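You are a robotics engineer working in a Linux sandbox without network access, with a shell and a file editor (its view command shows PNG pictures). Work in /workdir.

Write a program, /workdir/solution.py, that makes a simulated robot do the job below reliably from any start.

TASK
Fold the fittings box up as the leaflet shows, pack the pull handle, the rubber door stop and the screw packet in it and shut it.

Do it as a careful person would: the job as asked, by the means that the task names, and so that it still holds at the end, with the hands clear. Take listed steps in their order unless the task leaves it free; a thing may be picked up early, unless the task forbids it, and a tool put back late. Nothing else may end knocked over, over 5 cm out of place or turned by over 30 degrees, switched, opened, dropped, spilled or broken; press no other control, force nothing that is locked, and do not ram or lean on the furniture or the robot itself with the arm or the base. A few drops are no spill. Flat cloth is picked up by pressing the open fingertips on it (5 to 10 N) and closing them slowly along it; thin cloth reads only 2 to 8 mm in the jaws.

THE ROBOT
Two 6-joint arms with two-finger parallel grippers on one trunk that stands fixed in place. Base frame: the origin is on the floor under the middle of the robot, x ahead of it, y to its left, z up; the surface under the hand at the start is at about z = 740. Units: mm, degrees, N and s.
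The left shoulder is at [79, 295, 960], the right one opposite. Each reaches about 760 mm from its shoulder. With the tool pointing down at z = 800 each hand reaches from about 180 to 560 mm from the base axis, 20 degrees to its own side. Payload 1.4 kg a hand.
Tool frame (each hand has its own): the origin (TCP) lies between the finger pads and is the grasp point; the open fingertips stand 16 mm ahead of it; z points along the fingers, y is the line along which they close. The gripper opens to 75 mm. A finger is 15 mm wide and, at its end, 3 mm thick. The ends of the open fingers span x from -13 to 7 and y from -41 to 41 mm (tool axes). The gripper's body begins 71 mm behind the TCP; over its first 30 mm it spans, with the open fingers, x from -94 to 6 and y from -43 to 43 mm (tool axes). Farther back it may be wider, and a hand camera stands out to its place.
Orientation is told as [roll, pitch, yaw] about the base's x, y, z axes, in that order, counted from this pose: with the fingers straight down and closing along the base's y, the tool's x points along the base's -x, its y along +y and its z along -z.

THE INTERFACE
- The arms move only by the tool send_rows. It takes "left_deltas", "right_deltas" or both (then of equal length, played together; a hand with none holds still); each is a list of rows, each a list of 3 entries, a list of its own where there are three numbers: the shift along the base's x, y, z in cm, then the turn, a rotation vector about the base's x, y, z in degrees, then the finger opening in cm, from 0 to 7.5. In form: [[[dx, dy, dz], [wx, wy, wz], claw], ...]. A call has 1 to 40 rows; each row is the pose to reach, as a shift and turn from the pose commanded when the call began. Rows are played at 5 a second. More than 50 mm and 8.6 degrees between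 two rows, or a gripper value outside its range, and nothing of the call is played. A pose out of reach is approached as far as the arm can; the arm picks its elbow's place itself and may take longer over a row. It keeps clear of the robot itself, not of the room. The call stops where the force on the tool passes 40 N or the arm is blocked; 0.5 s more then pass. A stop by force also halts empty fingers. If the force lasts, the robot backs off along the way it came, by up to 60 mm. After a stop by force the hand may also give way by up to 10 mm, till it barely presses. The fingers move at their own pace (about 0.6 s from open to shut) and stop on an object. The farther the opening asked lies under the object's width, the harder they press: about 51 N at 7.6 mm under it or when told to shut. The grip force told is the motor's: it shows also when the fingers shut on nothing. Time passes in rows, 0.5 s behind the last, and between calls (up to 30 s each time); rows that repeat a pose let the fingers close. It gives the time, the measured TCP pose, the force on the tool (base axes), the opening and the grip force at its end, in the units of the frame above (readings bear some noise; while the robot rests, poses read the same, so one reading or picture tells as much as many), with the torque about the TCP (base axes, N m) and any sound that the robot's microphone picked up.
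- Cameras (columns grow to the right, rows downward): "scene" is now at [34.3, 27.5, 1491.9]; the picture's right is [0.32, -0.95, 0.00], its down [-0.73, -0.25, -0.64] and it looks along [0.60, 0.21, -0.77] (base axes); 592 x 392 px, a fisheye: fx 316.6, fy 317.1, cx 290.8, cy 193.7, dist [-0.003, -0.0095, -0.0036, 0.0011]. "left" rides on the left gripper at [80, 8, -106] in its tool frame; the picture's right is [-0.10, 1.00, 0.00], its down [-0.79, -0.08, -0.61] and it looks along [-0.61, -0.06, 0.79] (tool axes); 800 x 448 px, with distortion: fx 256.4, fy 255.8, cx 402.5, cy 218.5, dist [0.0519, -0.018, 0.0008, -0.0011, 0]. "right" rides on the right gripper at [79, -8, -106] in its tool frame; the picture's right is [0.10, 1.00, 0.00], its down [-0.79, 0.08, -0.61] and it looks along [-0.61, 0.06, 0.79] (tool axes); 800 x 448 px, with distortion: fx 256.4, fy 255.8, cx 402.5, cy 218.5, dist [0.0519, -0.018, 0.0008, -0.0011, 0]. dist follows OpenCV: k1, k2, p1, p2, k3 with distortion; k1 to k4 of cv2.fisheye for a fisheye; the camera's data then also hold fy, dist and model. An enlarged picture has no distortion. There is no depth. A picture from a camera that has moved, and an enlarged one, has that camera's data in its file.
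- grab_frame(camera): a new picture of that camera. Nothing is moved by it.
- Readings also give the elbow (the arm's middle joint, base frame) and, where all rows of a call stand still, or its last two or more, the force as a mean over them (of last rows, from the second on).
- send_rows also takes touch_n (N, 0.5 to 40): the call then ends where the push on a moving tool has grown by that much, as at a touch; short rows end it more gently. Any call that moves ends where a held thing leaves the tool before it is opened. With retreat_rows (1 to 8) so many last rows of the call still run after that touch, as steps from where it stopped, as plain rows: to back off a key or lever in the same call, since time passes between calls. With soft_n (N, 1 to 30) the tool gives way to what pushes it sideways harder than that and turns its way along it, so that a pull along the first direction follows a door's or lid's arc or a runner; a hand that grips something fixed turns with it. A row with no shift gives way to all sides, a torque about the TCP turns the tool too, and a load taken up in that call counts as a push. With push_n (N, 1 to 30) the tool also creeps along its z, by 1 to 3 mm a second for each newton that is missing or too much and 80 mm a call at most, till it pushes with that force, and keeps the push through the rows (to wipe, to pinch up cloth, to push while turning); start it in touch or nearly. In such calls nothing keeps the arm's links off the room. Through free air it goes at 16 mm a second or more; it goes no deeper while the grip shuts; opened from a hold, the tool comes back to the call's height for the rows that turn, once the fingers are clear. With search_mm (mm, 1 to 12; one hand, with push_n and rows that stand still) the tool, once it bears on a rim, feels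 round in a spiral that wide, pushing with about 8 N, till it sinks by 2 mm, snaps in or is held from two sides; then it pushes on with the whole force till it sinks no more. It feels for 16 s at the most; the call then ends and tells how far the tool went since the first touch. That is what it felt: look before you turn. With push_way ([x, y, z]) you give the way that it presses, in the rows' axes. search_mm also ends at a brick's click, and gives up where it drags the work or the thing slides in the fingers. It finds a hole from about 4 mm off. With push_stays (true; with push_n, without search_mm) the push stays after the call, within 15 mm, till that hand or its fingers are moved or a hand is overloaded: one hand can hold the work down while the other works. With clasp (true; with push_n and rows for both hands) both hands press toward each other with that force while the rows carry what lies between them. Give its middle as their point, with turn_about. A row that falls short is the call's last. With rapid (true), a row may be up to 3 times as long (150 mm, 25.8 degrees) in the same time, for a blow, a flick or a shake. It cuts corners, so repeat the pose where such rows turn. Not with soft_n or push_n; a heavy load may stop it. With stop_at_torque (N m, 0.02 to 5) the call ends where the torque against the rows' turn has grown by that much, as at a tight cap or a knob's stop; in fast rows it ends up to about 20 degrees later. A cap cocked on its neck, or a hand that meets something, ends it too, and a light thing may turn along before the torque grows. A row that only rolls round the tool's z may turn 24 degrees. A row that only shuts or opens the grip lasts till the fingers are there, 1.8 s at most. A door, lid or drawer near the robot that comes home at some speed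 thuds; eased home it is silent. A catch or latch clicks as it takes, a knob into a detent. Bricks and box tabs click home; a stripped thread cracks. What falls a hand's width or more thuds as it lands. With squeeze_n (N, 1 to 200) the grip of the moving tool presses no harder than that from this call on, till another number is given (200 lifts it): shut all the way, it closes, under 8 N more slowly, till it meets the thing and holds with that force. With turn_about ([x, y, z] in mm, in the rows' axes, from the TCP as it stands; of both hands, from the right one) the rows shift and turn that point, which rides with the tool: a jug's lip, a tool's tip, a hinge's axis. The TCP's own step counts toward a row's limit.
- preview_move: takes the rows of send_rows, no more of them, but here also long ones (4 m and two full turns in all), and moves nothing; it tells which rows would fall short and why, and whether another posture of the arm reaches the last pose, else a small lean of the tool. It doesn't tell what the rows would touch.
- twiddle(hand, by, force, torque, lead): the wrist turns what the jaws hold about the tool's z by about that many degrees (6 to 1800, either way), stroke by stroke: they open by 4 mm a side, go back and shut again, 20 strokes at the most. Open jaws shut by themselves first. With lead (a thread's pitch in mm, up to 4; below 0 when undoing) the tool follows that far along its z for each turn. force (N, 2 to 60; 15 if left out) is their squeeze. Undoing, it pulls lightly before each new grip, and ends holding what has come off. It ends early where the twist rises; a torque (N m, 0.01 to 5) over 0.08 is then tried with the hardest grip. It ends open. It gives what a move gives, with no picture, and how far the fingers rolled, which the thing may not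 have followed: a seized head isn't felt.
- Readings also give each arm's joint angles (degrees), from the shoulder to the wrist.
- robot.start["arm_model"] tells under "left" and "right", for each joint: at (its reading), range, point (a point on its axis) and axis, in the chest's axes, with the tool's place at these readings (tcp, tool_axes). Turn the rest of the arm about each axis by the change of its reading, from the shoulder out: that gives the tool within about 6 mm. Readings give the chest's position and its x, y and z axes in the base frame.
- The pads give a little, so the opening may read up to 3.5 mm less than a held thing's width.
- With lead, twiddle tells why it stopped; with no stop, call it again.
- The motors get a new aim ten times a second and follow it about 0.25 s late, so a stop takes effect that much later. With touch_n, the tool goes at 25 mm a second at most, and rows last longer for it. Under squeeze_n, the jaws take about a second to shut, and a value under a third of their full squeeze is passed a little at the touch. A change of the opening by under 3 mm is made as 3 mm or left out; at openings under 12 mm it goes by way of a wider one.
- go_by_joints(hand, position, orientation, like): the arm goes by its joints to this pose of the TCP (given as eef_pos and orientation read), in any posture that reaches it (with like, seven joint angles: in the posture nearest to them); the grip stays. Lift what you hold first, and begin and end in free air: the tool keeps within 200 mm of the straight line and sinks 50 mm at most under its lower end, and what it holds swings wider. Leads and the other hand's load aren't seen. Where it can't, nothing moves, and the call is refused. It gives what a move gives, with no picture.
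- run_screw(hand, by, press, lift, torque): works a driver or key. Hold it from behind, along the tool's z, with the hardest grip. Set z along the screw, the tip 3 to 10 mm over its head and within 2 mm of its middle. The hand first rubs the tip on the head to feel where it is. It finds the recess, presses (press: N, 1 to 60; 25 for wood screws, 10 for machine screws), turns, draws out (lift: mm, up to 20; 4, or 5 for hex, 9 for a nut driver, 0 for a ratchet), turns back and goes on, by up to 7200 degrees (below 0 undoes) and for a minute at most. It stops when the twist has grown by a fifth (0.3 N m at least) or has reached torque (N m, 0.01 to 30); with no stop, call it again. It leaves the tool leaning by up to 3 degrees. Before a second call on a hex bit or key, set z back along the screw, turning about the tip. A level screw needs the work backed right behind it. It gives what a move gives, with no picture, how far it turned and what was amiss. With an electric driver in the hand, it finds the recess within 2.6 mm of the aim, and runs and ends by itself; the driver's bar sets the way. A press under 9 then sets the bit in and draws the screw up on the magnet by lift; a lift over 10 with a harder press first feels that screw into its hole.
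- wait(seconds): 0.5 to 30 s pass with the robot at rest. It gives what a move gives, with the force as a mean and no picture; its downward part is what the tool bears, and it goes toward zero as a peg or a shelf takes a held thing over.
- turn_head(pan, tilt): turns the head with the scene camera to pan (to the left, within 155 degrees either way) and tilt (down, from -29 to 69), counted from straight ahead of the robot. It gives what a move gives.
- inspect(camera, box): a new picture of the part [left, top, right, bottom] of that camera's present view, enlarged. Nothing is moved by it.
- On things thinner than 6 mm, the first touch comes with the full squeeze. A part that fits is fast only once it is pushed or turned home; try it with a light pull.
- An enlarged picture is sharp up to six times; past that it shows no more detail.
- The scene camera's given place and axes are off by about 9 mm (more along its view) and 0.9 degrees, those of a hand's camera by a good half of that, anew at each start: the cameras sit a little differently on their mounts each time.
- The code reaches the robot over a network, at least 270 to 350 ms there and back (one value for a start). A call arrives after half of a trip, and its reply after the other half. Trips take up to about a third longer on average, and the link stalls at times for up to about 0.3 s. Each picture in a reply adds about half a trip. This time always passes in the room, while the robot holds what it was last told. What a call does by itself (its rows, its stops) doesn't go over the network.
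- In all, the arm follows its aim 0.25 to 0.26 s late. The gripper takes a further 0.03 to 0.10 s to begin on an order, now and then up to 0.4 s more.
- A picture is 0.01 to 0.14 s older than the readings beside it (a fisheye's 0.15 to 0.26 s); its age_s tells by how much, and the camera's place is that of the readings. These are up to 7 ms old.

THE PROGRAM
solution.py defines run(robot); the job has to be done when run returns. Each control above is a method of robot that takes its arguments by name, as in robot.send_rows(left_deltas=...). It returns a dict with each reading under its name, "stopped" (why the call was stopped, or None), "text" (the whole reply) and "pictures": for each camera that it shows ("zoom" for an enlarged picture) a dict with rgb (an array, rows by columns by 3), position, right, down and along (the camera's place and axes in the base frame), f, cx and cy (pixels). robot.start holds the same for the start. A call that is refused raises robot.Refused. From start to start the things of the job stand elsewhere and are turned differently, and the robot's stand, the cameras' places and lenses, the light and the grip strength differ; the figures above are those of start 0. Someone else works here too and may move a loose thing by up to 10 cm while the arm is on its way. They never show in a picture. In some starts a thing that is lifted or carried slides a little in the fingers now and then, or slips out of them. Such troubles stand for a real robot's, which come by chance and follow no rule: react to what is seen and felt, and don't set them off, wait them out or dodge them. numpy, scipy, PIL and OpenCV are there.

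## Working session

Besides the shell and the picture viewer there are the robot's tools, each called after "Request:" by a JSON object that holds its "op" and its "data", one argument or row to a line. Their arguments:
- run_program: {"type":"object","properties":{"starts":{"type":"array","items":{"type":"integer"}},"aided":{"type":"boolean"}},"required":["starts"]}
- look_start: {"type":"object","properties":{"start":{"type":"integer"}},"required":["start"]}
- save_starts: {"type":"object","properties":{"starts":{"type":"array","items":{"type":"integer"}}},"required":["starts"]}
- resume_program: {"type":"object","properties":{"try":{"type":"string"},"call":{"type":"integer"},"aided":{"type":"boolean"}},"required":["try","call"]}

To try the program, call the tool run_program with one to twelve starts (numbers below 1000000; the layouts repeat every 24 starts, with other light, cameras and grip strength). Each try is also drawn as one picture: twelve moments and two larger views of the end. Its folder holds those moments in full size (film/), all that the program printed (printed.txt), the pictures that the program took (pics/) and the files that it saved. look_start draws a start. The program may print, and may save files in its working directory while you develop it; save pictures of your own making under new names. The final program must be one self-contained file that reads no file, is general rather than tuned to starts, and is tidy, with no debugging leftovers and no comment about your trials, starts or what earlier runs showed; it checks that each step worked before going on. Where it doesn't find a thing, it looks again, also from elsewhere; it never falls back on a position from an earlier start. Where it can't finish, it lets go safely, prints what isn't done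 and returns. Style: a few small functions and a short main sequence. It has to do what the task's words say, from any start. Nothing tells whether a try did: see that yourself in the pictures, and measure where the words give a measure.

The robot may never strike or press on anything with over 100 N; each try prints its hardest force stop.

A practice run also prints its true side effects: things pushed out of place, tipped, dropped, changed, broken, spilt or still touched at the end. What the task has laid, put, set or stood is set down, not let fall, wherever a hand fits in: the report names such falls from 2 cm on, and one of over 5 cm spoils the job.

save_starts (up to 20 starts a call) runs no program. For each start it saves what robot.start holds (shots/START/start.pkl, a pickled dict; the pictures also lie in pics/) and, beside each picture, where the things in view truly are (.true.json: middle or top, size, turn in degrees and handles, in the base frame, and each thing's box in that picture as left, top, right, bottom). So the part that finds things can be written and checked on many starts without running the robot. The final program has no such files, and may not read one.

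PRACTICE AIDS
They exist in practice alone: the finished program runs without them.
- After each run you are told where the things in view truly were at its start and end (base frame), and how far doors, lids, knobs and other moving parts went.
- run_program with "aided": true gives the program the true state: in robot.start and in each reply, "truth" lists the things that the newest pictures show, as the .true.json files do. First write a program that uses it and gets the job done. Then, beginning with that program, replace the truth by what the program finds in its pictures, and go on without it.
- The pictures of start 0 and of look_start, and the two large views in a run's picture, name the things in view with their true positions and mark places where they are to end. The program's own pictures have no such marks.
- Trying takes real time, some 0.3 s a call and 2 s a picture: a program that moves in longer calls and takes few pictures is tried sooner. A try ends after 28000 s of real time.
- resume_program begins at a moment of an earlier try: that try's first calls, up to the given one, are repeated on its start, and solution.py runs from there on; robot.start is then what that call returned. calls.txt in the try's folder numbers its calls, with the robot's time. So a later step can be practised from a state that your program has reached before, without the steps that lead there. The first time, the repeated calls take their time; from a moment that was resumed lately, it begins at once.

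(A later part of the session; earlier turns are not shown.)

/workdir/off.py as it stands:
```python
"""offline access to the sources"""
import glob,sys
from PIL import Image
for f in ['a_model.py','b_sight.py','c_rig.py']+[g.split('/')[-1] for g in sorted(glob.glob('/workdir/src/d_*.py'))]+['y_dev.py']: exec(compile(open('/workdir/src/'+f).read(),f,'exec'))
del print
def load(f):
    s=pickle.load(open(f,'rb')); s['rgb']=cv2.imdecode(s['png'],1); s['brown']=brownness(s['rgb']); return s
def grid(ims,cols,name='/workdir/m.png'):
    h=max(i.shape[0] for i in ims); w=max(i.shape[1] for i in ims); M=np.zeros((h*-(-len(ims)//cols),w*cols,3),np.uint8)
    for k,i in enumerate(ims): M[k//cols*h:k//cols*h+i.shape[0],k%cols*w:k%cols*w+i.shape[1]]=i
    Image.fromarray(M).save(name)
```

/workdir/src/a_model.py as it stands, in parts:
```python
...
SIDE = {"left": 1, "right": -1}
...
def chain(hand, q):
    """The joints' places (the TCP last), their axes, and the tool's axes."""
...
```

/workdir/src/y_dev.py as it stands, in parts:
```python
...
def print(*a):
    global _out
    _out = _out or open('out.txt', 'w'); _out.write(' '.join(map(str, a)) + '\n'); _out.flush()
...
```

Request:
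{"op": "run_program", "data": {
  "starts": [12,36],
  "aided": true
}}

```text
start 12: the program ran to its end; ended at 194 s after 110 calls; force stops 1, the hardest at 40 N; side effects: none; picture: runs/017_start12/film.png
truly, at the start (base frame, mm): fittings box middle [447.0, -42.0, 741.0], turned 2.0 degrees; pull handle middle [635.0, 328.0, 750.0], turned 116.0 degrees; fittings box inside top [447.0, -41.0, 743.0], turned 2.0 degrees; rubber door stop middle [421.0, 350.0, 750.0], turned -3.0 degrees; screw packet middle [433.0, -299.0, 750.0], turned 149.0 degrees; fittings box left lid wing middle [324.0, 153.0, 741.0], turned to 0.0 degrees (shut 90.0, open 0.0); fittings box left side middle [321.0, -47.0, 741.0], turned to 0.0 degrees (shut 90.0, open 0.0); fittings box left back ear middle [317.0, 54.0, 741.0], turned to 0.0 degrees (shut 90.0, open 0.0); fittings box left front ear middle [325.0, -149.0, 741.0], turned to -0.0 degrees (shut 90.0, open 0.0); fittings box lid middle [440.0, 155.0, 741.0], turned to 0.0 degrees (shut 90.0, open 0.0); fittings box lid flap middle [436.0, 246.0, 741.0], turned to 0.0 degrees (shut 90.0, open 0.0); fittings box back wall middle [443.0, 59.0, 741.0], turned to -0.0 degrees (shut 90.0, open 0.0); fittings box front wall middle [451.0, -144.0, 741.0], turned to -0.0 degrees (shut 90.0, open 0.0); fittings box wall top middle [452.0, -171.0, 741.0], turned to -0.0 degrees (shut 90.0, open 0.0); fittings box inner wall middle [453.0, -199.0, 741.0], turned to -0.0 degrees (shut 90.0, open 0.0); fittings box right lid wing middle [555.0, 162.0, 741.0], turned to 0.0 degrees (shut 90.0, open 0.0)
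truly, at the end (base frame, mm): fittings box middle [389.0, -48.0, 742.0], turned 3.0 degrees; pull handle middle [635.0, 328.0, 750.0], turned 116.0 degrees; fittings box inside top [389.0, -46.0, 743.0], turned 3.0 degrees; rubber door stop middle [421.0, 350.0, 750.0], turned -3.0 degrees; screw packet middle [433.0, -299.0, 750.0], turned 149.0 degrees; fittings box left side middle [278.0, -54.0, 764.0], turned to 67.4 degrees (shut 90.0, open 0.0); fittings box left front ear middle [283.0, -156.0, 764.0], turned to -0.0 degrees (shut 90.0, open 0.0); fittings box lid flap middle [374.0, 240.0, 742.0], turned to 0.0 degrees (shut 90.0, open 0.0); fittings box left back ear middle [273.0, 47.0, 764.0], turned to 0.0 degrees (shut 90.0, open 0.0); fittings box front wall middle [394.0, -149.0, 742.0], turned to 0.6 degrees (shut 90.0, open 0.0); fittings box wall top middle [396.0, -177.0, 742.0], turned to -0.1 degrees (shut 90.0, open 0.0); fittings box inner wall middle [397.0, -204.0, 742.0], turned to -0.0 degrees (shut 90.0, open 0.0); fittings box lid middle [378.0, 149.0, 742.0], turned to 0.0 degrees (shut 90.0, open 0.0); fittings box back wall middle [383.0, 53.0, 742.0], turned to -0.0 degrees (shut 90.0, open 0.0); fittings box left lid wing middle [263.0, 146.0, 742.0], turned to 0.0 degrees (shut 90.0, open 0.0); fittings box right lid wing middle [494.0, 158.0, 742.0], turned to 0.9 degrees (shut 90.0, open 0.0)
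truly, parts that move: fittings box left lid wing turns from 90 (shut) to 0 (open) degrees: 0 at the start, 0 to 0 on the way, 0 at the end; fittings box left side turns from 90 (shut) to 0 (open) degrees: 0 at the start, 0 to 119.6 on the way, 67.4 at the end; fittings box left back ear turns from 90 (shut) to 0 (open) degrees: 0 at the start, 0 to 0 on the way, 0 at the end; fittings box left front ear turns from 90 (shut) to 0 (open) degrees: -0 at the start, -0 to -0 on the way, -0 at the end; fittings box lid turns from 90 (shut) to 0 (open) degrees: 0 at the start, 0 to 0.1 on the way, 0 at the end; fittings box lid flap turns from 90 (shut) to 0 (open) degrees: 0 at the start, 0 to 0 on the way, 0 at the end; fittings box back wall turns from 90 (shut) to 0 (open) degrees: -0 at the start, -0 to 1.3 on the way, -0 at the end; fittings box front wall turns from 90 (shut) to 0 (open) degrees: -0 at the start, -0 to 0.8 on the way, 0.6 at the end

start 36: the program ran to its end; ended at 207 s after 115 calls; force stops 1, the hardest at 40 N; side effects: none; picture: runs/017_start36/film.png
truly, at the start (base frame, mm): fittings box middle [447.0, -42.0, 741.0], turned 2.0 degrees; pull handle middle [635.0, 328.0, 750.0], turned 116.0 degrees; fittings box inside top [447.0, -41.0, 743.0], turned 2.0 degrees; rubber door stop middle [421.0, 350.0, 750.0], turned -3.0 degrees; screw packet middle [433.0, -299.0, 750.0], turned 149.0 degrees; fittings box left front ear middle [325.0, -149.0, 741.0], turned to -0.0 degrees (shut 90.0, open 0.0); fittings box left side middle [321.0, -47.0, 741.0], turned to 0.0 degrees (shut 90.0, open 0.0); fittings box lid flap middle [436.0, 246.0, 741.0], turned to 0.0 degrees (shut 90.0, open 0.0); fittings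 box left lid wing middle [324.0, 153.0, 741.0], turned to 0.0 degrees (shut 90.0, open 0.0); fittings box lid middle [440.0, 155.0, 741.0], turned to 0.0 degrees (shut 90.0, open 0.0); fittings box front wall middle [451.0, -144.0, 741.0], turned to -0.0 degrees (shut 90.0, open 0.0); fittings box wall top middle [452.0, -171.0, 741.0], turned to -0.0 degrees (shut 90.0, open 0.0); fittings box left back ear middle [317.0, 54.0, 741.0], turned to 0.0 degrees (shut 90.0, open 0.0); fittings box inner wall middle [453.0, -199.0, 741.0], turned to -0.0 degrees (shut 90.0, open 0.0); fittings box back wall middle [443.0, 59.0, 741.0], turned to -0.0 degrees (shut 90.0, open 0.0); fittings box right lid wing middle [555.0, 162.0, 741.0], turned to 0.0 degrees (shut 90.0, open 0.0)
truly, at the end (base frame, mm): fittings box middle [392.0, -50.0, 742.0], turned -1.0 degrees; pull handle middle [635.0, 328.0, 750.0], turned 116.0 degrees; fittings box inside top [392.0, -49.0, 743.0], turned -1.0 degrees; rubber door stop middle [421.0, 350.0, 750.0], turned -3.0 degrees; screw packet middle [433.0, -299.0, 750.0], turned 149.0 degrees; fittings box left side middle [281.0, -48.0, 764.0], turned to 68.0 degrees (shut 90.0, open 0.0); fittings box left front ear middle [279.0, -151.0, 764.0], turned to 0.0 degrees (shut 90.0, open 0.0); fittings box left back ear middle [283.0, 52.0, 764.0], turned to 0.0 degrees (shut 90.0, open 0.0); fittings box lid flap middle [398.0, 238.0, 742.0], turned to 0.0 degrees (shut 90.0, open 0.0); fittings box front wall middle [390.0, -152.0, 742.0], turned to 0.5 degrees (shut 90.0, open 0.0); fittings box wall top middle [389.0, -180.0, 742.0], turned to -0.1 degrees (shut 90.0, open 0.0); fittings box inner wall middle [389.0, -207.0,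 742.0], turned to -0.0 degrees (shut 90.0, open 0.0); fittings box back wall middle [394.0, 51.0, 742.0], turned to -0.0 degrees (shut 90.0, open 0.0); fittings box left lid wing middle [280.0, 152.0, 742.0], turned to 0.0 degrees (shut 90.0, open 0.0); fittings box lid middle [396.0, 147.0, 742.0], turned to -0.0 degrees (shut 90.0, open 0.0); fittings box right lid wing middle [512.0, 148.0, 742.0], turned to 0.1 degrees (shut 90.0, open 0.0)
truly, parts that move: fittings box left front ear turns from 90 (shut) to 0 (open) degrees: -0 at the start, -0 to -0 on the way, 0 at the end; fittings box left side turns from 90 (shut) to 0 (open) degrees: 0 at the start, 0 to 120.3 on the way, 68 at the end; fittings box lid flap turns from 90 (shut) to 0 (open) degrees: 0 at the start, 0 to 0 on the way, 0 at the end; fittings box left lid wing turns from 90 (shut) to 0 (open) degrees: 0 at the start, 0 to 0 on the way, 0 at the end; fittings box lid turns from 90 (shut) to 0 (open) degrees: 0 at the start, 0 to 0 on the way, -0 at the end; fittings box front wall turns from 90 (shut) to 0 (open) degrees: -0 at the start, -0 to 0.7 on the way, 0.5 at the end; fittings box wall top turns from 90 (shut) to 0 (open) degrees: -0 at the start, -0.1 to -0 on the way, -0.1 at the end; fittings box left back ear turns from 90 (shut) to 0 (open) degrees: 0 at the start, 0 to 0 on the way, 0 at the end
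```

```bash
cd /workdir; head -32 runs/017_start12/out.txt | grep -E "^(4|9|14|19) |T " | cut -c1-170; sed -n '/CHECKPOINT cal/,$p' runs/017_start12/out.txt | sed 's/at=.*o=/o=/; s/tilt 0//' | paste -sd'|' | sed 's/|   T [0-9]*/ T/g' | tr '|' '\n' | cut -c1-200; grep -E " T |NOTE" runs/017_start36/out.txt | sed 's/\[.*\] tilt 0//' | cut -c1-100| paste -sd' '
```

```text
4 t=9 r at=[-134 -68 3] o=[198 -0 -0] d=[-8.5 -4.7 0.7] f=[-4 -1 -6] F=[-6 -2 -6] g=20.0 sync=[-0.3 1.5 0.5 6.1 -1 -0.7]
4 t=9 l at=[-126 181 3] o=[158 0 -0] d=[-13.8 -0.6 -0.4] f=[-4 -1 -6] F=[-6 1 -4] g=19.6 sync=[0.6 1.8 0.1 6.6 0.4 0.5]
   T 7  [384. -59.   3.] tilt 0 
14 t=29 r at=[ 20 -70 50] o=[285 -15 0] d=[ 0.4 -1.3 0.1] f=[0 0 0] F=[5 3 1] g=75.0 sync=[-0.2 -2.3 -0.5 -8.5 -0.2 -0.7]
14 t=29 l at=[ 20 230 50] o=[ 75 -15 0] d=[-0.7 1.2 -0.7] f=[0 0 0] F=[ 5 -2 -1] g=74.8 sync=[ 0 -1.9 0.1 -8 -0.1 0.4]
CHECKPOINT cal 26
   T 30  [384. -59.   3.] tilt 0 
CHECKPOINT cal 26
CLIP 27 right [ 29.9  79.8  13.   92.4  -1.3 -60.7]
27 t=56 r o=[270 -3 0] d=[-4.6 -2.3 0.6] f=[0 0 0] F=[-1 -1 -0] g=60.0
28 t=58 r o=[270 -3 -0] d=[-5.1 -0.9 1.2] f=[ -0 -0 -15] F=[ 8 2 -20] g=59.4
29 t=60 r o=[270 -3 -0] d=[ 1.9 -0.6 0.2] f=[ -0 -0 -15] F=[ -5 -3 -18] g=44.4 T  [384. -59.   3.]  
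31 t=63 r o=[270 13 0] d=[-2.4 -0.4 1.5] f=[ -0 -0 -15] F=[ -6 -2 -15] g=44.4 T  [384. -59.   3.]  fs=16
33 t=66 r o=[270 27 0] d=[-1.1 0.3 -0 ] f=[ -0 -0 -15] F=[ -4 -2 -13] g=44.4 T  [384. -59.   3.]  fs=30
35 t=69 r o=[270 40 0] d=[-2.1 -0.1 -1 ] f=[ -0 -0 -15] F=[ -2 -1 -14] g=44.2 T  [384. -59.   3.]  fs=43
37 t=72 r o=[270 40 -0] d=[0.1 0.6 1.2] f=[0 0 0] F=[2 0 1] g=58.0 T  [383. -59.   3.]  fs=18
39 t=75 r o=[270 0 0] d=[0.8 1.9 0.6] f=[0 0 0] F=[8 4 1] g=58.2 T rest [383. -59.   3.]  fs=18
CLIP 41 right [ 29.4  76.1  20.5  88.6  -3.4 -60. ]
41 t=78 r o=[270 -3 0] d=[-13.3 -5.8 2.6] f=[0 0 0] F=[-3 -2 -7] g=74.8
42 t=80 r o=[270 -3 -0] d=[-8.4 -2.6 4.2] f=[ -0 -0 -20] F=[ 12 2 -25] g=74.0
43 t=83 r o=[270 -3 -0] d=[ 8.1 -2.7 0.8] f=[ -0 -0 -20] F=[ 1 -1 -18] g=39.2 T  [387. -62.   4.] tilt 4 front=1 back=1 fs=4
45 t=86 r o=[270 14 0] d=[-7.9 -1 -5.2] f=[ -0 -0 -20] F=[ -3 -2 -18] g=0.0 T  [386. -62.   4.] tilt 4 front=1 back=1 fs=4 fw=1
47 t=89 r o=[270 28 0] d=[-4.2 -1.3 -3.4] f=[ -0 -0 -20] F=[ -4 -1 -17] g=0.0 T  [386. -62.   4.] tilt 4 front=1 back=1 fs=4
49 t=92 r o=[270 42 0] d=[-1.6 0.3 -2.7] f=[ -0 -0 -20] F=[ -0 0 -23] g=0.0 T  [386. -62.   4.] tilt 4 front=1 back=1 fs=4
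51 t=95 r o=[270 42 -0] d=[4.6 3.6 9.1] f=[0 0 0] F=[ 2 1 -1] g=44.8 T  [384. -57.   3.]  front=1 fs=9
53 t=99 r o=[270 0 0] d=[1 1.6 1.6] f=[0 0 0] F=[10 3 1] g=45.0 T rest [384. -57.   3.]  front=1 fs=11
CLIP 55 right [ 30.2  79.8  13.   92.4  -3.4 -57.9]
55 t=102 r o=[270 -3 0] d=[-9.6 -3.5 1.9] f=[0 0 0] F=[-4 -2 -6] g=74.8
56 t=104 r o=[270 -3 -0] d=[-9.4 -4.2 6 ] f=[ -0 -0 -12] F=[ 3 -1 -18] g=74.4
57 t=107 r o=[270 -3 -0] d=[16.8 0.3 0.4] f=[ -0 -0 -12] F=[ 5 3 -12] g=0.0 T  [381. -56.   4.] tilt 3 fs=2
59 t=111 r o=[270 18 0] d=[-1.8 -1.4 0.6] f=[ -0 -0 -12] F=[ -3 -2 -11] g=0.0 T  [381. -56.   4.] tilt 3 fs=2 fw=1
61 t=114 r o=[270 37 0] d=[-1.6 0.4 -1.1] f=[ -0 -0 -12] F=[-4 -2 -8] g=0.0 T  [381. -56.   4.] tilt 3 fs=2 fw=1
63 t=118 r o=[270 55 0] d=[-1.8 0.1 -3 ] f=[ -0 -0 -12] F=[ -1 -0 -13] g=0.0 T  [381. -56.   4.] tilt 3 fs=2 fw=1
65 t=120 r o=[270 55 -0] d=[3.9 1.7 5.4] f=[0 0 0] F=[1 0 0] g=45.0 T  [381. -56.   5.]  fs=2
CLIP 67 right [ 29.2  79.3  13.   89.   -1.4 -60.2]
67 t=125 r o=[270 0 0] d=[ 2.3 1.2 -9 ] f=[0 0 0] F=[-2 -2 0] g=45.2 T rest [383. -55.   5.]  fs=10
CHECKPOINT side1 68
69 t=129 r o=[270 3 0] d=[-1.9 -0.5 -2 ] f=[0 0 0] F=[ 0 -0 -1] g=60.0
70 t=131 r o=[270 3 -0] d=[-4.4 0.1 -1.7] f=[ -0 -0 -15] F=[ 3 -1 -21] g=60.0
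71 t=133 r o=[270 3 -0] d=[-2.8 1.2 -0.2] f=[ -0 -0 -15] F=[ 0 -1 -11] g=45.6 T  [382. -55.   5.]  fw=1 ns=1
73 t=136 r o=[270 -13 0] d=[ 0.8 -0.5 -0.3] f=[ -0 -0 -15] F=[ 3 2 -17] g=45.4 T  [382. -55.   5.]  fw=1 ns=16
75 t=139 r o=[270 -27 0] d=[ 1 -0.6 0.5] f=[ -0 -0 -15] F=[ 4 1 -17] g=45.0 T  [382. -55.   5.]  fw=1 ns=30
77 t=142 r o=[270 -40 0] d=[ 1 -0.3 0.1] f=[ -0 -0 -15] F=[ 4 2 -18] g=44.8 T  [382. -55.   5.]  fw=1 ns=43
79 t=144 r o=[270 -40 -0] d=[-3.5 -1.5 0.8] f=[0 0 0] F=[-6 -2 0] g=58.8 T  [381. -56.   5.]  fw=1 ns=18
81 t=148 r o=[270 0 0] d=[-0.5 -1.3 -0.2] f=[0 0 0] F=[-4 -2 0] g=58.8 T rest [379. -57.   5.]  fw=1 ns=18
83 t=151 r o=[270 3 0] d=[-2 -1.8 -0.9] f=[0 0 0] F=[-0 1 -2] g=74.8
84 t=153 r o=[270 3 -0] d=[-4.1 -0.3 -2.2] f=[ -0 -0 -20] F=[ 5 2 -24] g=74.8
85 t=155 r o=[270 3 -0] d=[-1.7 -0.9 -0.7] f=[ -0 -0 -20] F=[ 1 1 -12] g=64.4 T  [378. -56.   5.]  fw=1 ns=19
87 t=158 r o=[270 -14 0] d=[ 2.2 0.8 -1.2] f=[ -0 -0 -20] F=[ 2 1 -21] g=58.0 T  [379. -56.   5.]  fw=1 ns=42
89 t=162 r o=[270 -28 0] d=[-1.1 1.1 -2.8] f=[ -0 -0 -20] F=[ 1 -0 -20] g=42.6 T  [386. -53.   5.]  fw=1 ns=53
91 t=165 r o=[270 -42 0] d=[ 1.3 -0.3 -0.8] f=[ -0 -0 -20] F=[ 5 3 -24] g=42.2 T  [386. -53.   5.]  fw=1 ns=66
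93 t=167 r o=[270 -42 -0] d=[-1.6 -1.7 1.9] f=[0 0 0] F=[-6 -3 -1] g=55.6 T  [386. -54.   5.]  fw=1 ns=34
95 t=171 r o=[270 0 0] d=[-0.4 -1.4 -2.1] f=[0 0 0] F=[-4 -3 1] g=55.8 T rest [384. -56.   5.]  fw=1 ns=34
97 t=174 r o=[270 3 0] d=[-0.8 -0.6 -1.8] f=[0 0 0] F=[-1 0 -2] g=74.8
98 t=175 r o=[270 3 -0] d=[-2.9 0.5 -1.7] f=[ -0 -0 -12] F=[ 1 -2 -18] g=74.8
NOTE 99 ['stopped in row 7 (right hand): the force on the tool passed its limit at 40 N (the readings are from after the stop); the commanded pose is now the measured one']
99 t=178 r o=[270 3 -0] d=[-5.3 -0.7 0.8] f=[0 0 0] F=[ 1 -0 -2] g=54.0 T  [376. -57.   4.]  fw=1 ns=36
101 t=181 r o=[270 -14 0] d=[ 8.2 2.7 -4.8] f=[ -0 -0 -12] F=[ 1 1 -11] g=15.2 T  [377. -54.   5.]  fw=1 ns=94
103 t=184 r o=[270 -28 0] d=[ 2.9 0.6 -3.1] f=[ -0 -0 -12] F=[ 6 4 -14] g=2.8 T  [375. -54.   5.]  fs=10 ns=114
105 t=187 r o=[270 -42 0] d=[18.2 7.5 0.7] f=[ -0 -0 -12] F=[ 8 2 -18] g=5.6 T  [394. -46.   4.]  front=1 fs=11 ns=120
CLIP 107 right [ 36.7  70.1  61.7  87.8 -21.5 -61.7]
107 t=190 r o=[270 -42 -0] d=[-4.5 -1.1 1.8] f=[0 0 0] F=[-7 -2 -0] g=50.2 T  [391. -47.   3.]  fs=11 ns=68
109 t=193 r o=[270 0 0] d=[-0.9 -1.2 -2 ] f=[0 0 0] F=[-3 -2 0] g=50.2 T rest [389. -48.   3.]  fw=1 ns=67
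CHECKPOINT side-1 110
   T 7       T 12       T 35       T 37       T 39       T 41       T 43       T 45 rest      T 49       T 51   fs=1    T 53   fs=1    T 55   fs=1    T 57   fs=1    T 59 rest  fs=1    T 63   fs=3    T 65       T 67       T 69       T 71       T 73 rest      T 77   ns=1    T 79   ns=16    T 81   ns=30    T 83   ns=43    T 85   ns=18    T 87 rest  ns=18 NOTE 89 ["right hand out of reach, approached as far as the arm can: row 5 (row 5: the arm would mee    T 91   ns=18    T 93   ns=44    T 95   ns=54    T 97   ns=68 NOTE 98 ['stopped in row 5 (right hand): the force on the tool passed its limit at 40 N (the reading    T 99   front=1 ns=35    T 101 rest  front=1 ns=35    T 105   ns=43    T 107   ns=101    T 109   ns=114    T 111   fs=1 ns=120    T 113   fs=1 ns=68    T 115 rest  ns=68
```

```bash
cd /workdir; grep -A1 -E "NOTE 89|CLIP 3[0-9]" runs/017_start36/out.txt | cut -c1-260; grep -E "^3[2-6] " runs/017_start36/out.txt | cut -c1-150; python3 - <<'EOF'
from off import *
import re
L=pickle.load(open('runs/015_start3/log.pkl','rb'))
for P,g,t in L:
    m=re.search(r"(\w+) hand would fall short: row (\d+).*?robot's body; short by ([\d.]+)",t)
    if m:
        h=m[1]; q=P[h][int(m[2])-1]; p,a,R=chain(h,q); s=[1,SIDE[h],1]
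        print(m[2],m[3],'tcp',(p[-1]*s).round(),'wrist',(p[4]*s).round(),'j4',(p[3]*s).round(),'cam',((p[-1]+R@[85,0,-115])*s).round(),q.round())
EOF
```

```text
CLIP 32 right [ 29.5  75.9  20.5  88.8  -1.3 -60.2]
32 t=65 r at=[ 96 -30 11] o=[270 -3 0] d=[-13.8 -8.3 1.4] f=[0 0 0] F=[-5 -4 -7] g=59.5
--
NOTE 89 ["right hand out of reach, approached as far as the arm can: row 5 (row 5: the arm would meet the robot's body; short by 4.0 mm and 1.0 degrees)"]
89 t=165 r at=[-80 -30 3] o=[270 3 -0] d=[-5 -1.8 -1.2] f=[ -0 -0 -20] F=[ -1 -1 -20] g=75.0
32 t=65 r at=[ 96 -30 11] o=[270 -3 0] d=[-13.8 -8.3 1.4] f=[0 0 0] F=[-5 -4 -7] g=59.5
33 t=67 r at=[ 96 -30 3] o=[270 -3 -0] d=[-14.8 -6.4 5.7] f=[ -0 -0 -15] F=[ 1 -2 -21] g=59.2
34 t=70 r at=[ 96 -30 3] o=[270 -3 -0] d=[ 2.8 -5.1 1.8] f=[ -0 -0 -15] F=[ -2 -1 -19] g=21.0
36 t=73 r at=[119 -35 4] o=[270 13 0] d=[ 6.6 0.1 -2.7] f=[ -0 -0 -15] F=[ -5 -1 -12] g=0.0
1 10.0 tcp [237. 181. 752.] wrist [180. 118. 903.] j4 [175. 126. 976.] cam [161. 247. 854.] [ 56.  20. 151.   1.  25. -17.]
1 16.0 tcp [286. 273. 754.] wrist [262. 386. 883.] j4 [253. 382. 955.] cam [164. 334. 799.] [-23.  26. 151.  -6. -47. -19.]
1 35.0 tcp [237. 154. 779.] wrist [151. 156. 928.] j4 [137. 178. 996.] cam [248. 246. 887.] [-58.   3. 165. -10. -11.  73.]
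1 24.0 tcp [200. 264. 774.] wrist [223. 335. 930.] j4 [ 245.  340. 1000.] cam [201. 402. 810.] [ -12.   10.  155.   32.  -37. -102.]
1 35.0 tcp [245. 278. 786.] wrist [246. 382. 923.] j4 [252. 385. 996.] cam [145. 370. 828.] [ 24.  14. 150.  21.  45.  46.]
1 20.0 tcp [267. 249. 771.] wrist [230. 216. 936.] j4 [ 206.  228. 1005.] cam [151. 288. 846.] [ 26.   4. 160.  -5.  14.  -8.]
1 49.0 tcp [232. 165. 762.] wrist [188. 148. 928.] j4 [172. 167. 997.] cam [123. 224. 832.] [-50.   8. 158.  -7. -17.  -8.]
1 16.0 tcp [288. 150. 791.] wrist [259. 268. 913.] j4 [216. 275. 972.] cam [163. 191. 847.] [ -9.  15. 163. -35.  33. -35.]
1 28.0 tcp [234. 235. 789.] wrist [122. 168. 901.] j4 [119. 175. 974.] cam [191. 288. 915.] [-65.  12. 167.  -6. -38.  53.]
2 6.0 tcp [285. 264. 765.] wrist [233. 351. 904.] j4 [207. 343. 973.] cam [188. 226. 863.] [-16.  14. 164. -21. -24.  47.]
1 39.0 tcp [209. 160. 769.] wrist [114.  79. 887.] j4 [116.  71. 961.] cam [119. 216. 864.] [-76.  27. 145.  14. -42.   2.]
1 11.0 tcp [277. 229. 802.] wrist [228. 269. 962.] j4 [ 192.  276. 1026.] cam [153. 200. 868.] [-10. -11. 164.  -4.   1. -39.]
1 26.0 tcp [199. 244. 800.] wrist [199. 278. 969.] j4 [ 179.  281. 1040.] cam [ 88. 269. 886.] [  9. -19. 165.  17. -10.   8.]
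1 28.0 tcp [279. 255. 782.] wrist [221. 211. 939.] j4 [ 193.  227. 1005.] cam [146. 264. 834.] [-29.   1. 163. -11. -25.  -6.]
1 34.0 tcp [234. 131. 777.] wrist [196. 129. 945.] j4 [ 179.  150. 1014.] cam [138. 210. 849.] [-52.   6. 153.  -2. -11.  -2.]
1 16.0 tcp [253. 172. 757.] wrist [207. 102. 908.] j4 [212.  96. 981.] cam [289. 213. 889.] [-53.  24. 140.  22. -13.  73.]
1 12.0 tcp [235. 141. 778.] wrist [171. 140. 938.] j4 [ 153.  167. 1004.] cam [185. 251. 854.] [-55.   4. 160. -10. -11.  31.]
1 3.0 tcp [246. 246. 802.] wrist [288. 343. 938.] j4 [ 304.  346. 1010.] cam [177. 359. 857.] [ 11.  17. 140.  35.  42.  48.]
1 29.0 tcp [195. 167. 790.] wrist [162. 190. 957.] j4 [ 147.  207. 1027.] cam [ 76. 137. 863.] [-47. -13. 166.   8. -16. -67.]
1 3.0 tcp [281. 140. 803.] wrist [205. 102. 953.] j4 [ 198.  111. 1026.] cam [296. 204. 930.] [-54.  11. 143.  17. -15.  75.]
1 10.0 tcp [284. 204. 783.] wrist [227. 186. 945.] j4 [ 199.  205. 1010.] cam [169. 264. 845.] [-34.   3. 159.  -9. -14.   9.]
2 5.0 tcp [289. 256. 773.] wrist [285. 237. 944.] j4 [ 270.  242. 1016.] cam [180. 215. 855.] [ 16.  10. 147.  10.  14.  30.]
1 11.0 tcp [214. 226. 789.] wrist [232. 325. 929.] j4 [252. 328. 999.] cam [206. 368. 799.] [ -8.  11. 154.  31. -48. -96.]
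1 27.0 tcp [254. 238. 775.] wrist [256. 375. 880.] j4 [261. 377. 953.] cam [148. 293. 853.] [ 21.  27. 150.   7.  50.   1.]
1 26.0 tcp [211. 147. 786.] wrist [181.  91. 946.] j4 [ 180.   92. 1020.] cam [197. 223. 906.] [-60.  14. 141.  24. -10.  34.]
1 46.0 tcp [216. 273. 767.] wrist [247. 365. 909.] j4 [262. 371. 981.] cam [134. 372. 830.] [-19.  19. 150.  23. -38. -48.]
1 22.0 tcp [278. 268. 790.] wrist [241. 336. 943.] j4 [ 211.  330. 1010.] cam [150. 285. 851.] [-11.  -0. 162.  -7. -25.   5.]
1 38.0 tcp [175. 207. 811.] wrist [199. 165. 977.] j4 [ 201.  163. 1050.] cam [117. 266. 928.] [ 44.  -2. 149.  34.   3.  -5.]
1 20.0 tcp [238. 149. 775.] wrist [193. 108. 937.] j4 [ 189.  113. 1010.] cam [252. 226. 895.] [-55.  14. 145.  16.  -8.  59.]
1 37.0 tcp [185. 261. 776.] wrist [211. 260. 946.] j4 [ 209.  261. 1020.] cam [149. 360. 872.] [-15.  -3. 161.  21.  13.  47.]
1 31.0 tcp [258. 158. 789.] wrist [187. 186. 943.] j4 [ 153.  217. 1000.] cam [149. 244. 823.] [-42.  -3. 169. -26.  -8.   5.]
1 19.0 tcp [185. 237. 781.] wrist [271. 238. 931.] j4 [ 297.  230. 1000.] cam [200. 344. 876.] [-16.  19. 141.  40.  21.  56.]
```

View /workdir/runs/017_start12/film.png

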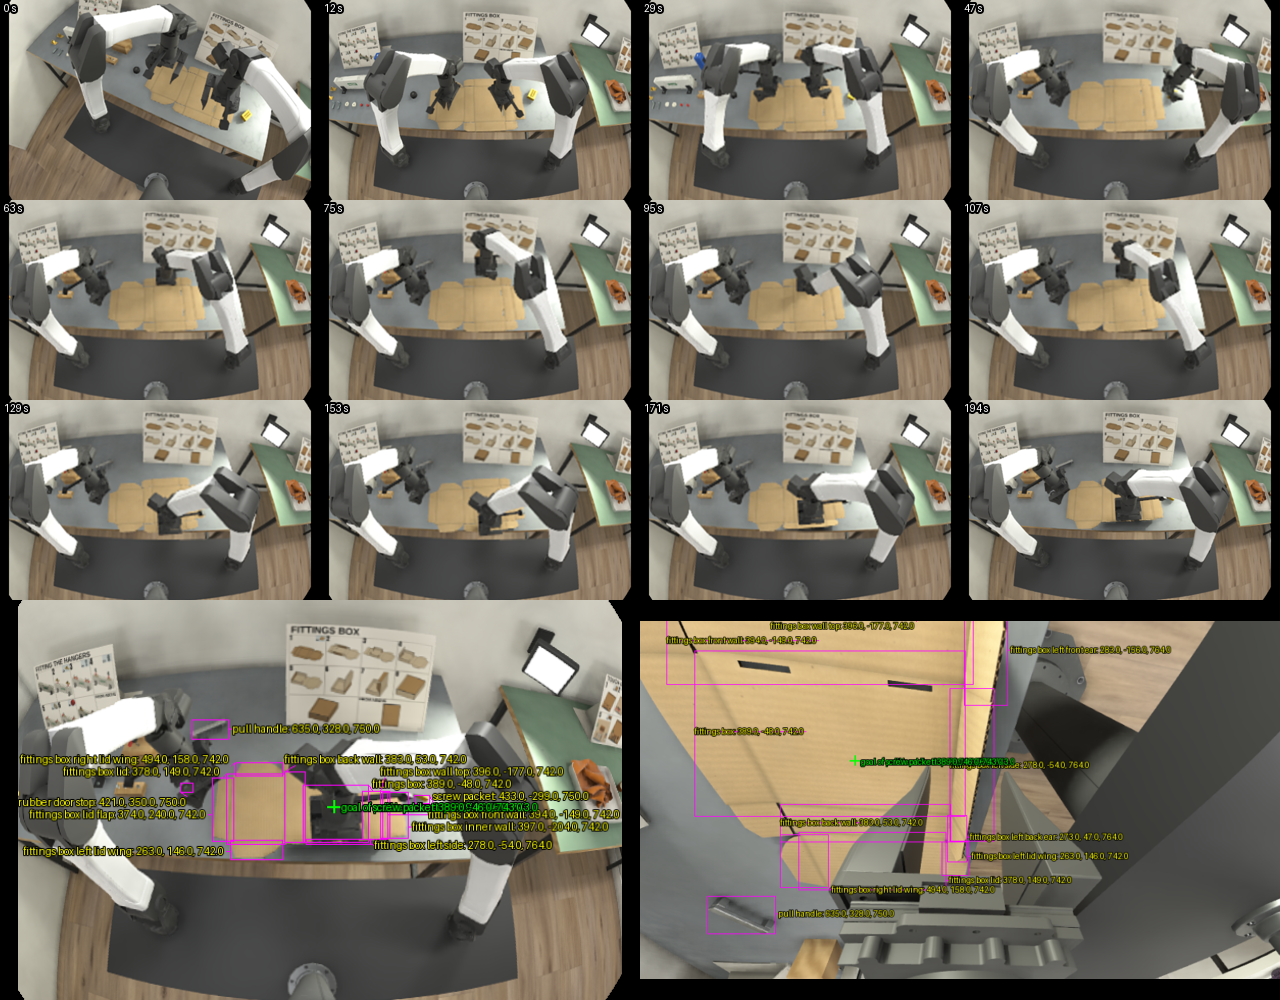

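```bash
cd /workdir; ls; ls src runs; wc -l src/*; cat mk.sh
```

```text
__pycache__
coll.py
dev
dry.py
m.png
m0.png
m1.png
mk.sh
mont.py
off.py
pics
runs
shots
solution.py
src
start0
summ.py
t1.py
runs:
003_start1
004_start1
005_start10
005_start12
005_start46
006_start12
007_start12
008_start12
008_start36
008_start60
008_start84
009_start12
009_start36
010_start12
010_start36
011_start12
011_start36
012_start12
012_start36
013_start12
013_start36
013_start60
014_start1
014_start10
014_start12
014_start36
015_start3
016_start3
017_start12
017_start36

src:
a_model.py
b_sight.py
c_rig.py
e6.py
e7.py
e8.py
y_dev.py
  169 src/a_model.py
  185 src/b_sight.py
  156 src/c_rig.py
   36 src/e6.py
   18 src/e7.py
   19 src/e8.py
  115 src/y_dev.py
  698 total
#!/bin/sh
cd /workdir/src; cat a_model.py b_sight.py c_rig.py $(ls d_*.py 2>/dev/null) y_dev.py $1 > ../solution.py; python3 -m py_compile ../solution.py
```

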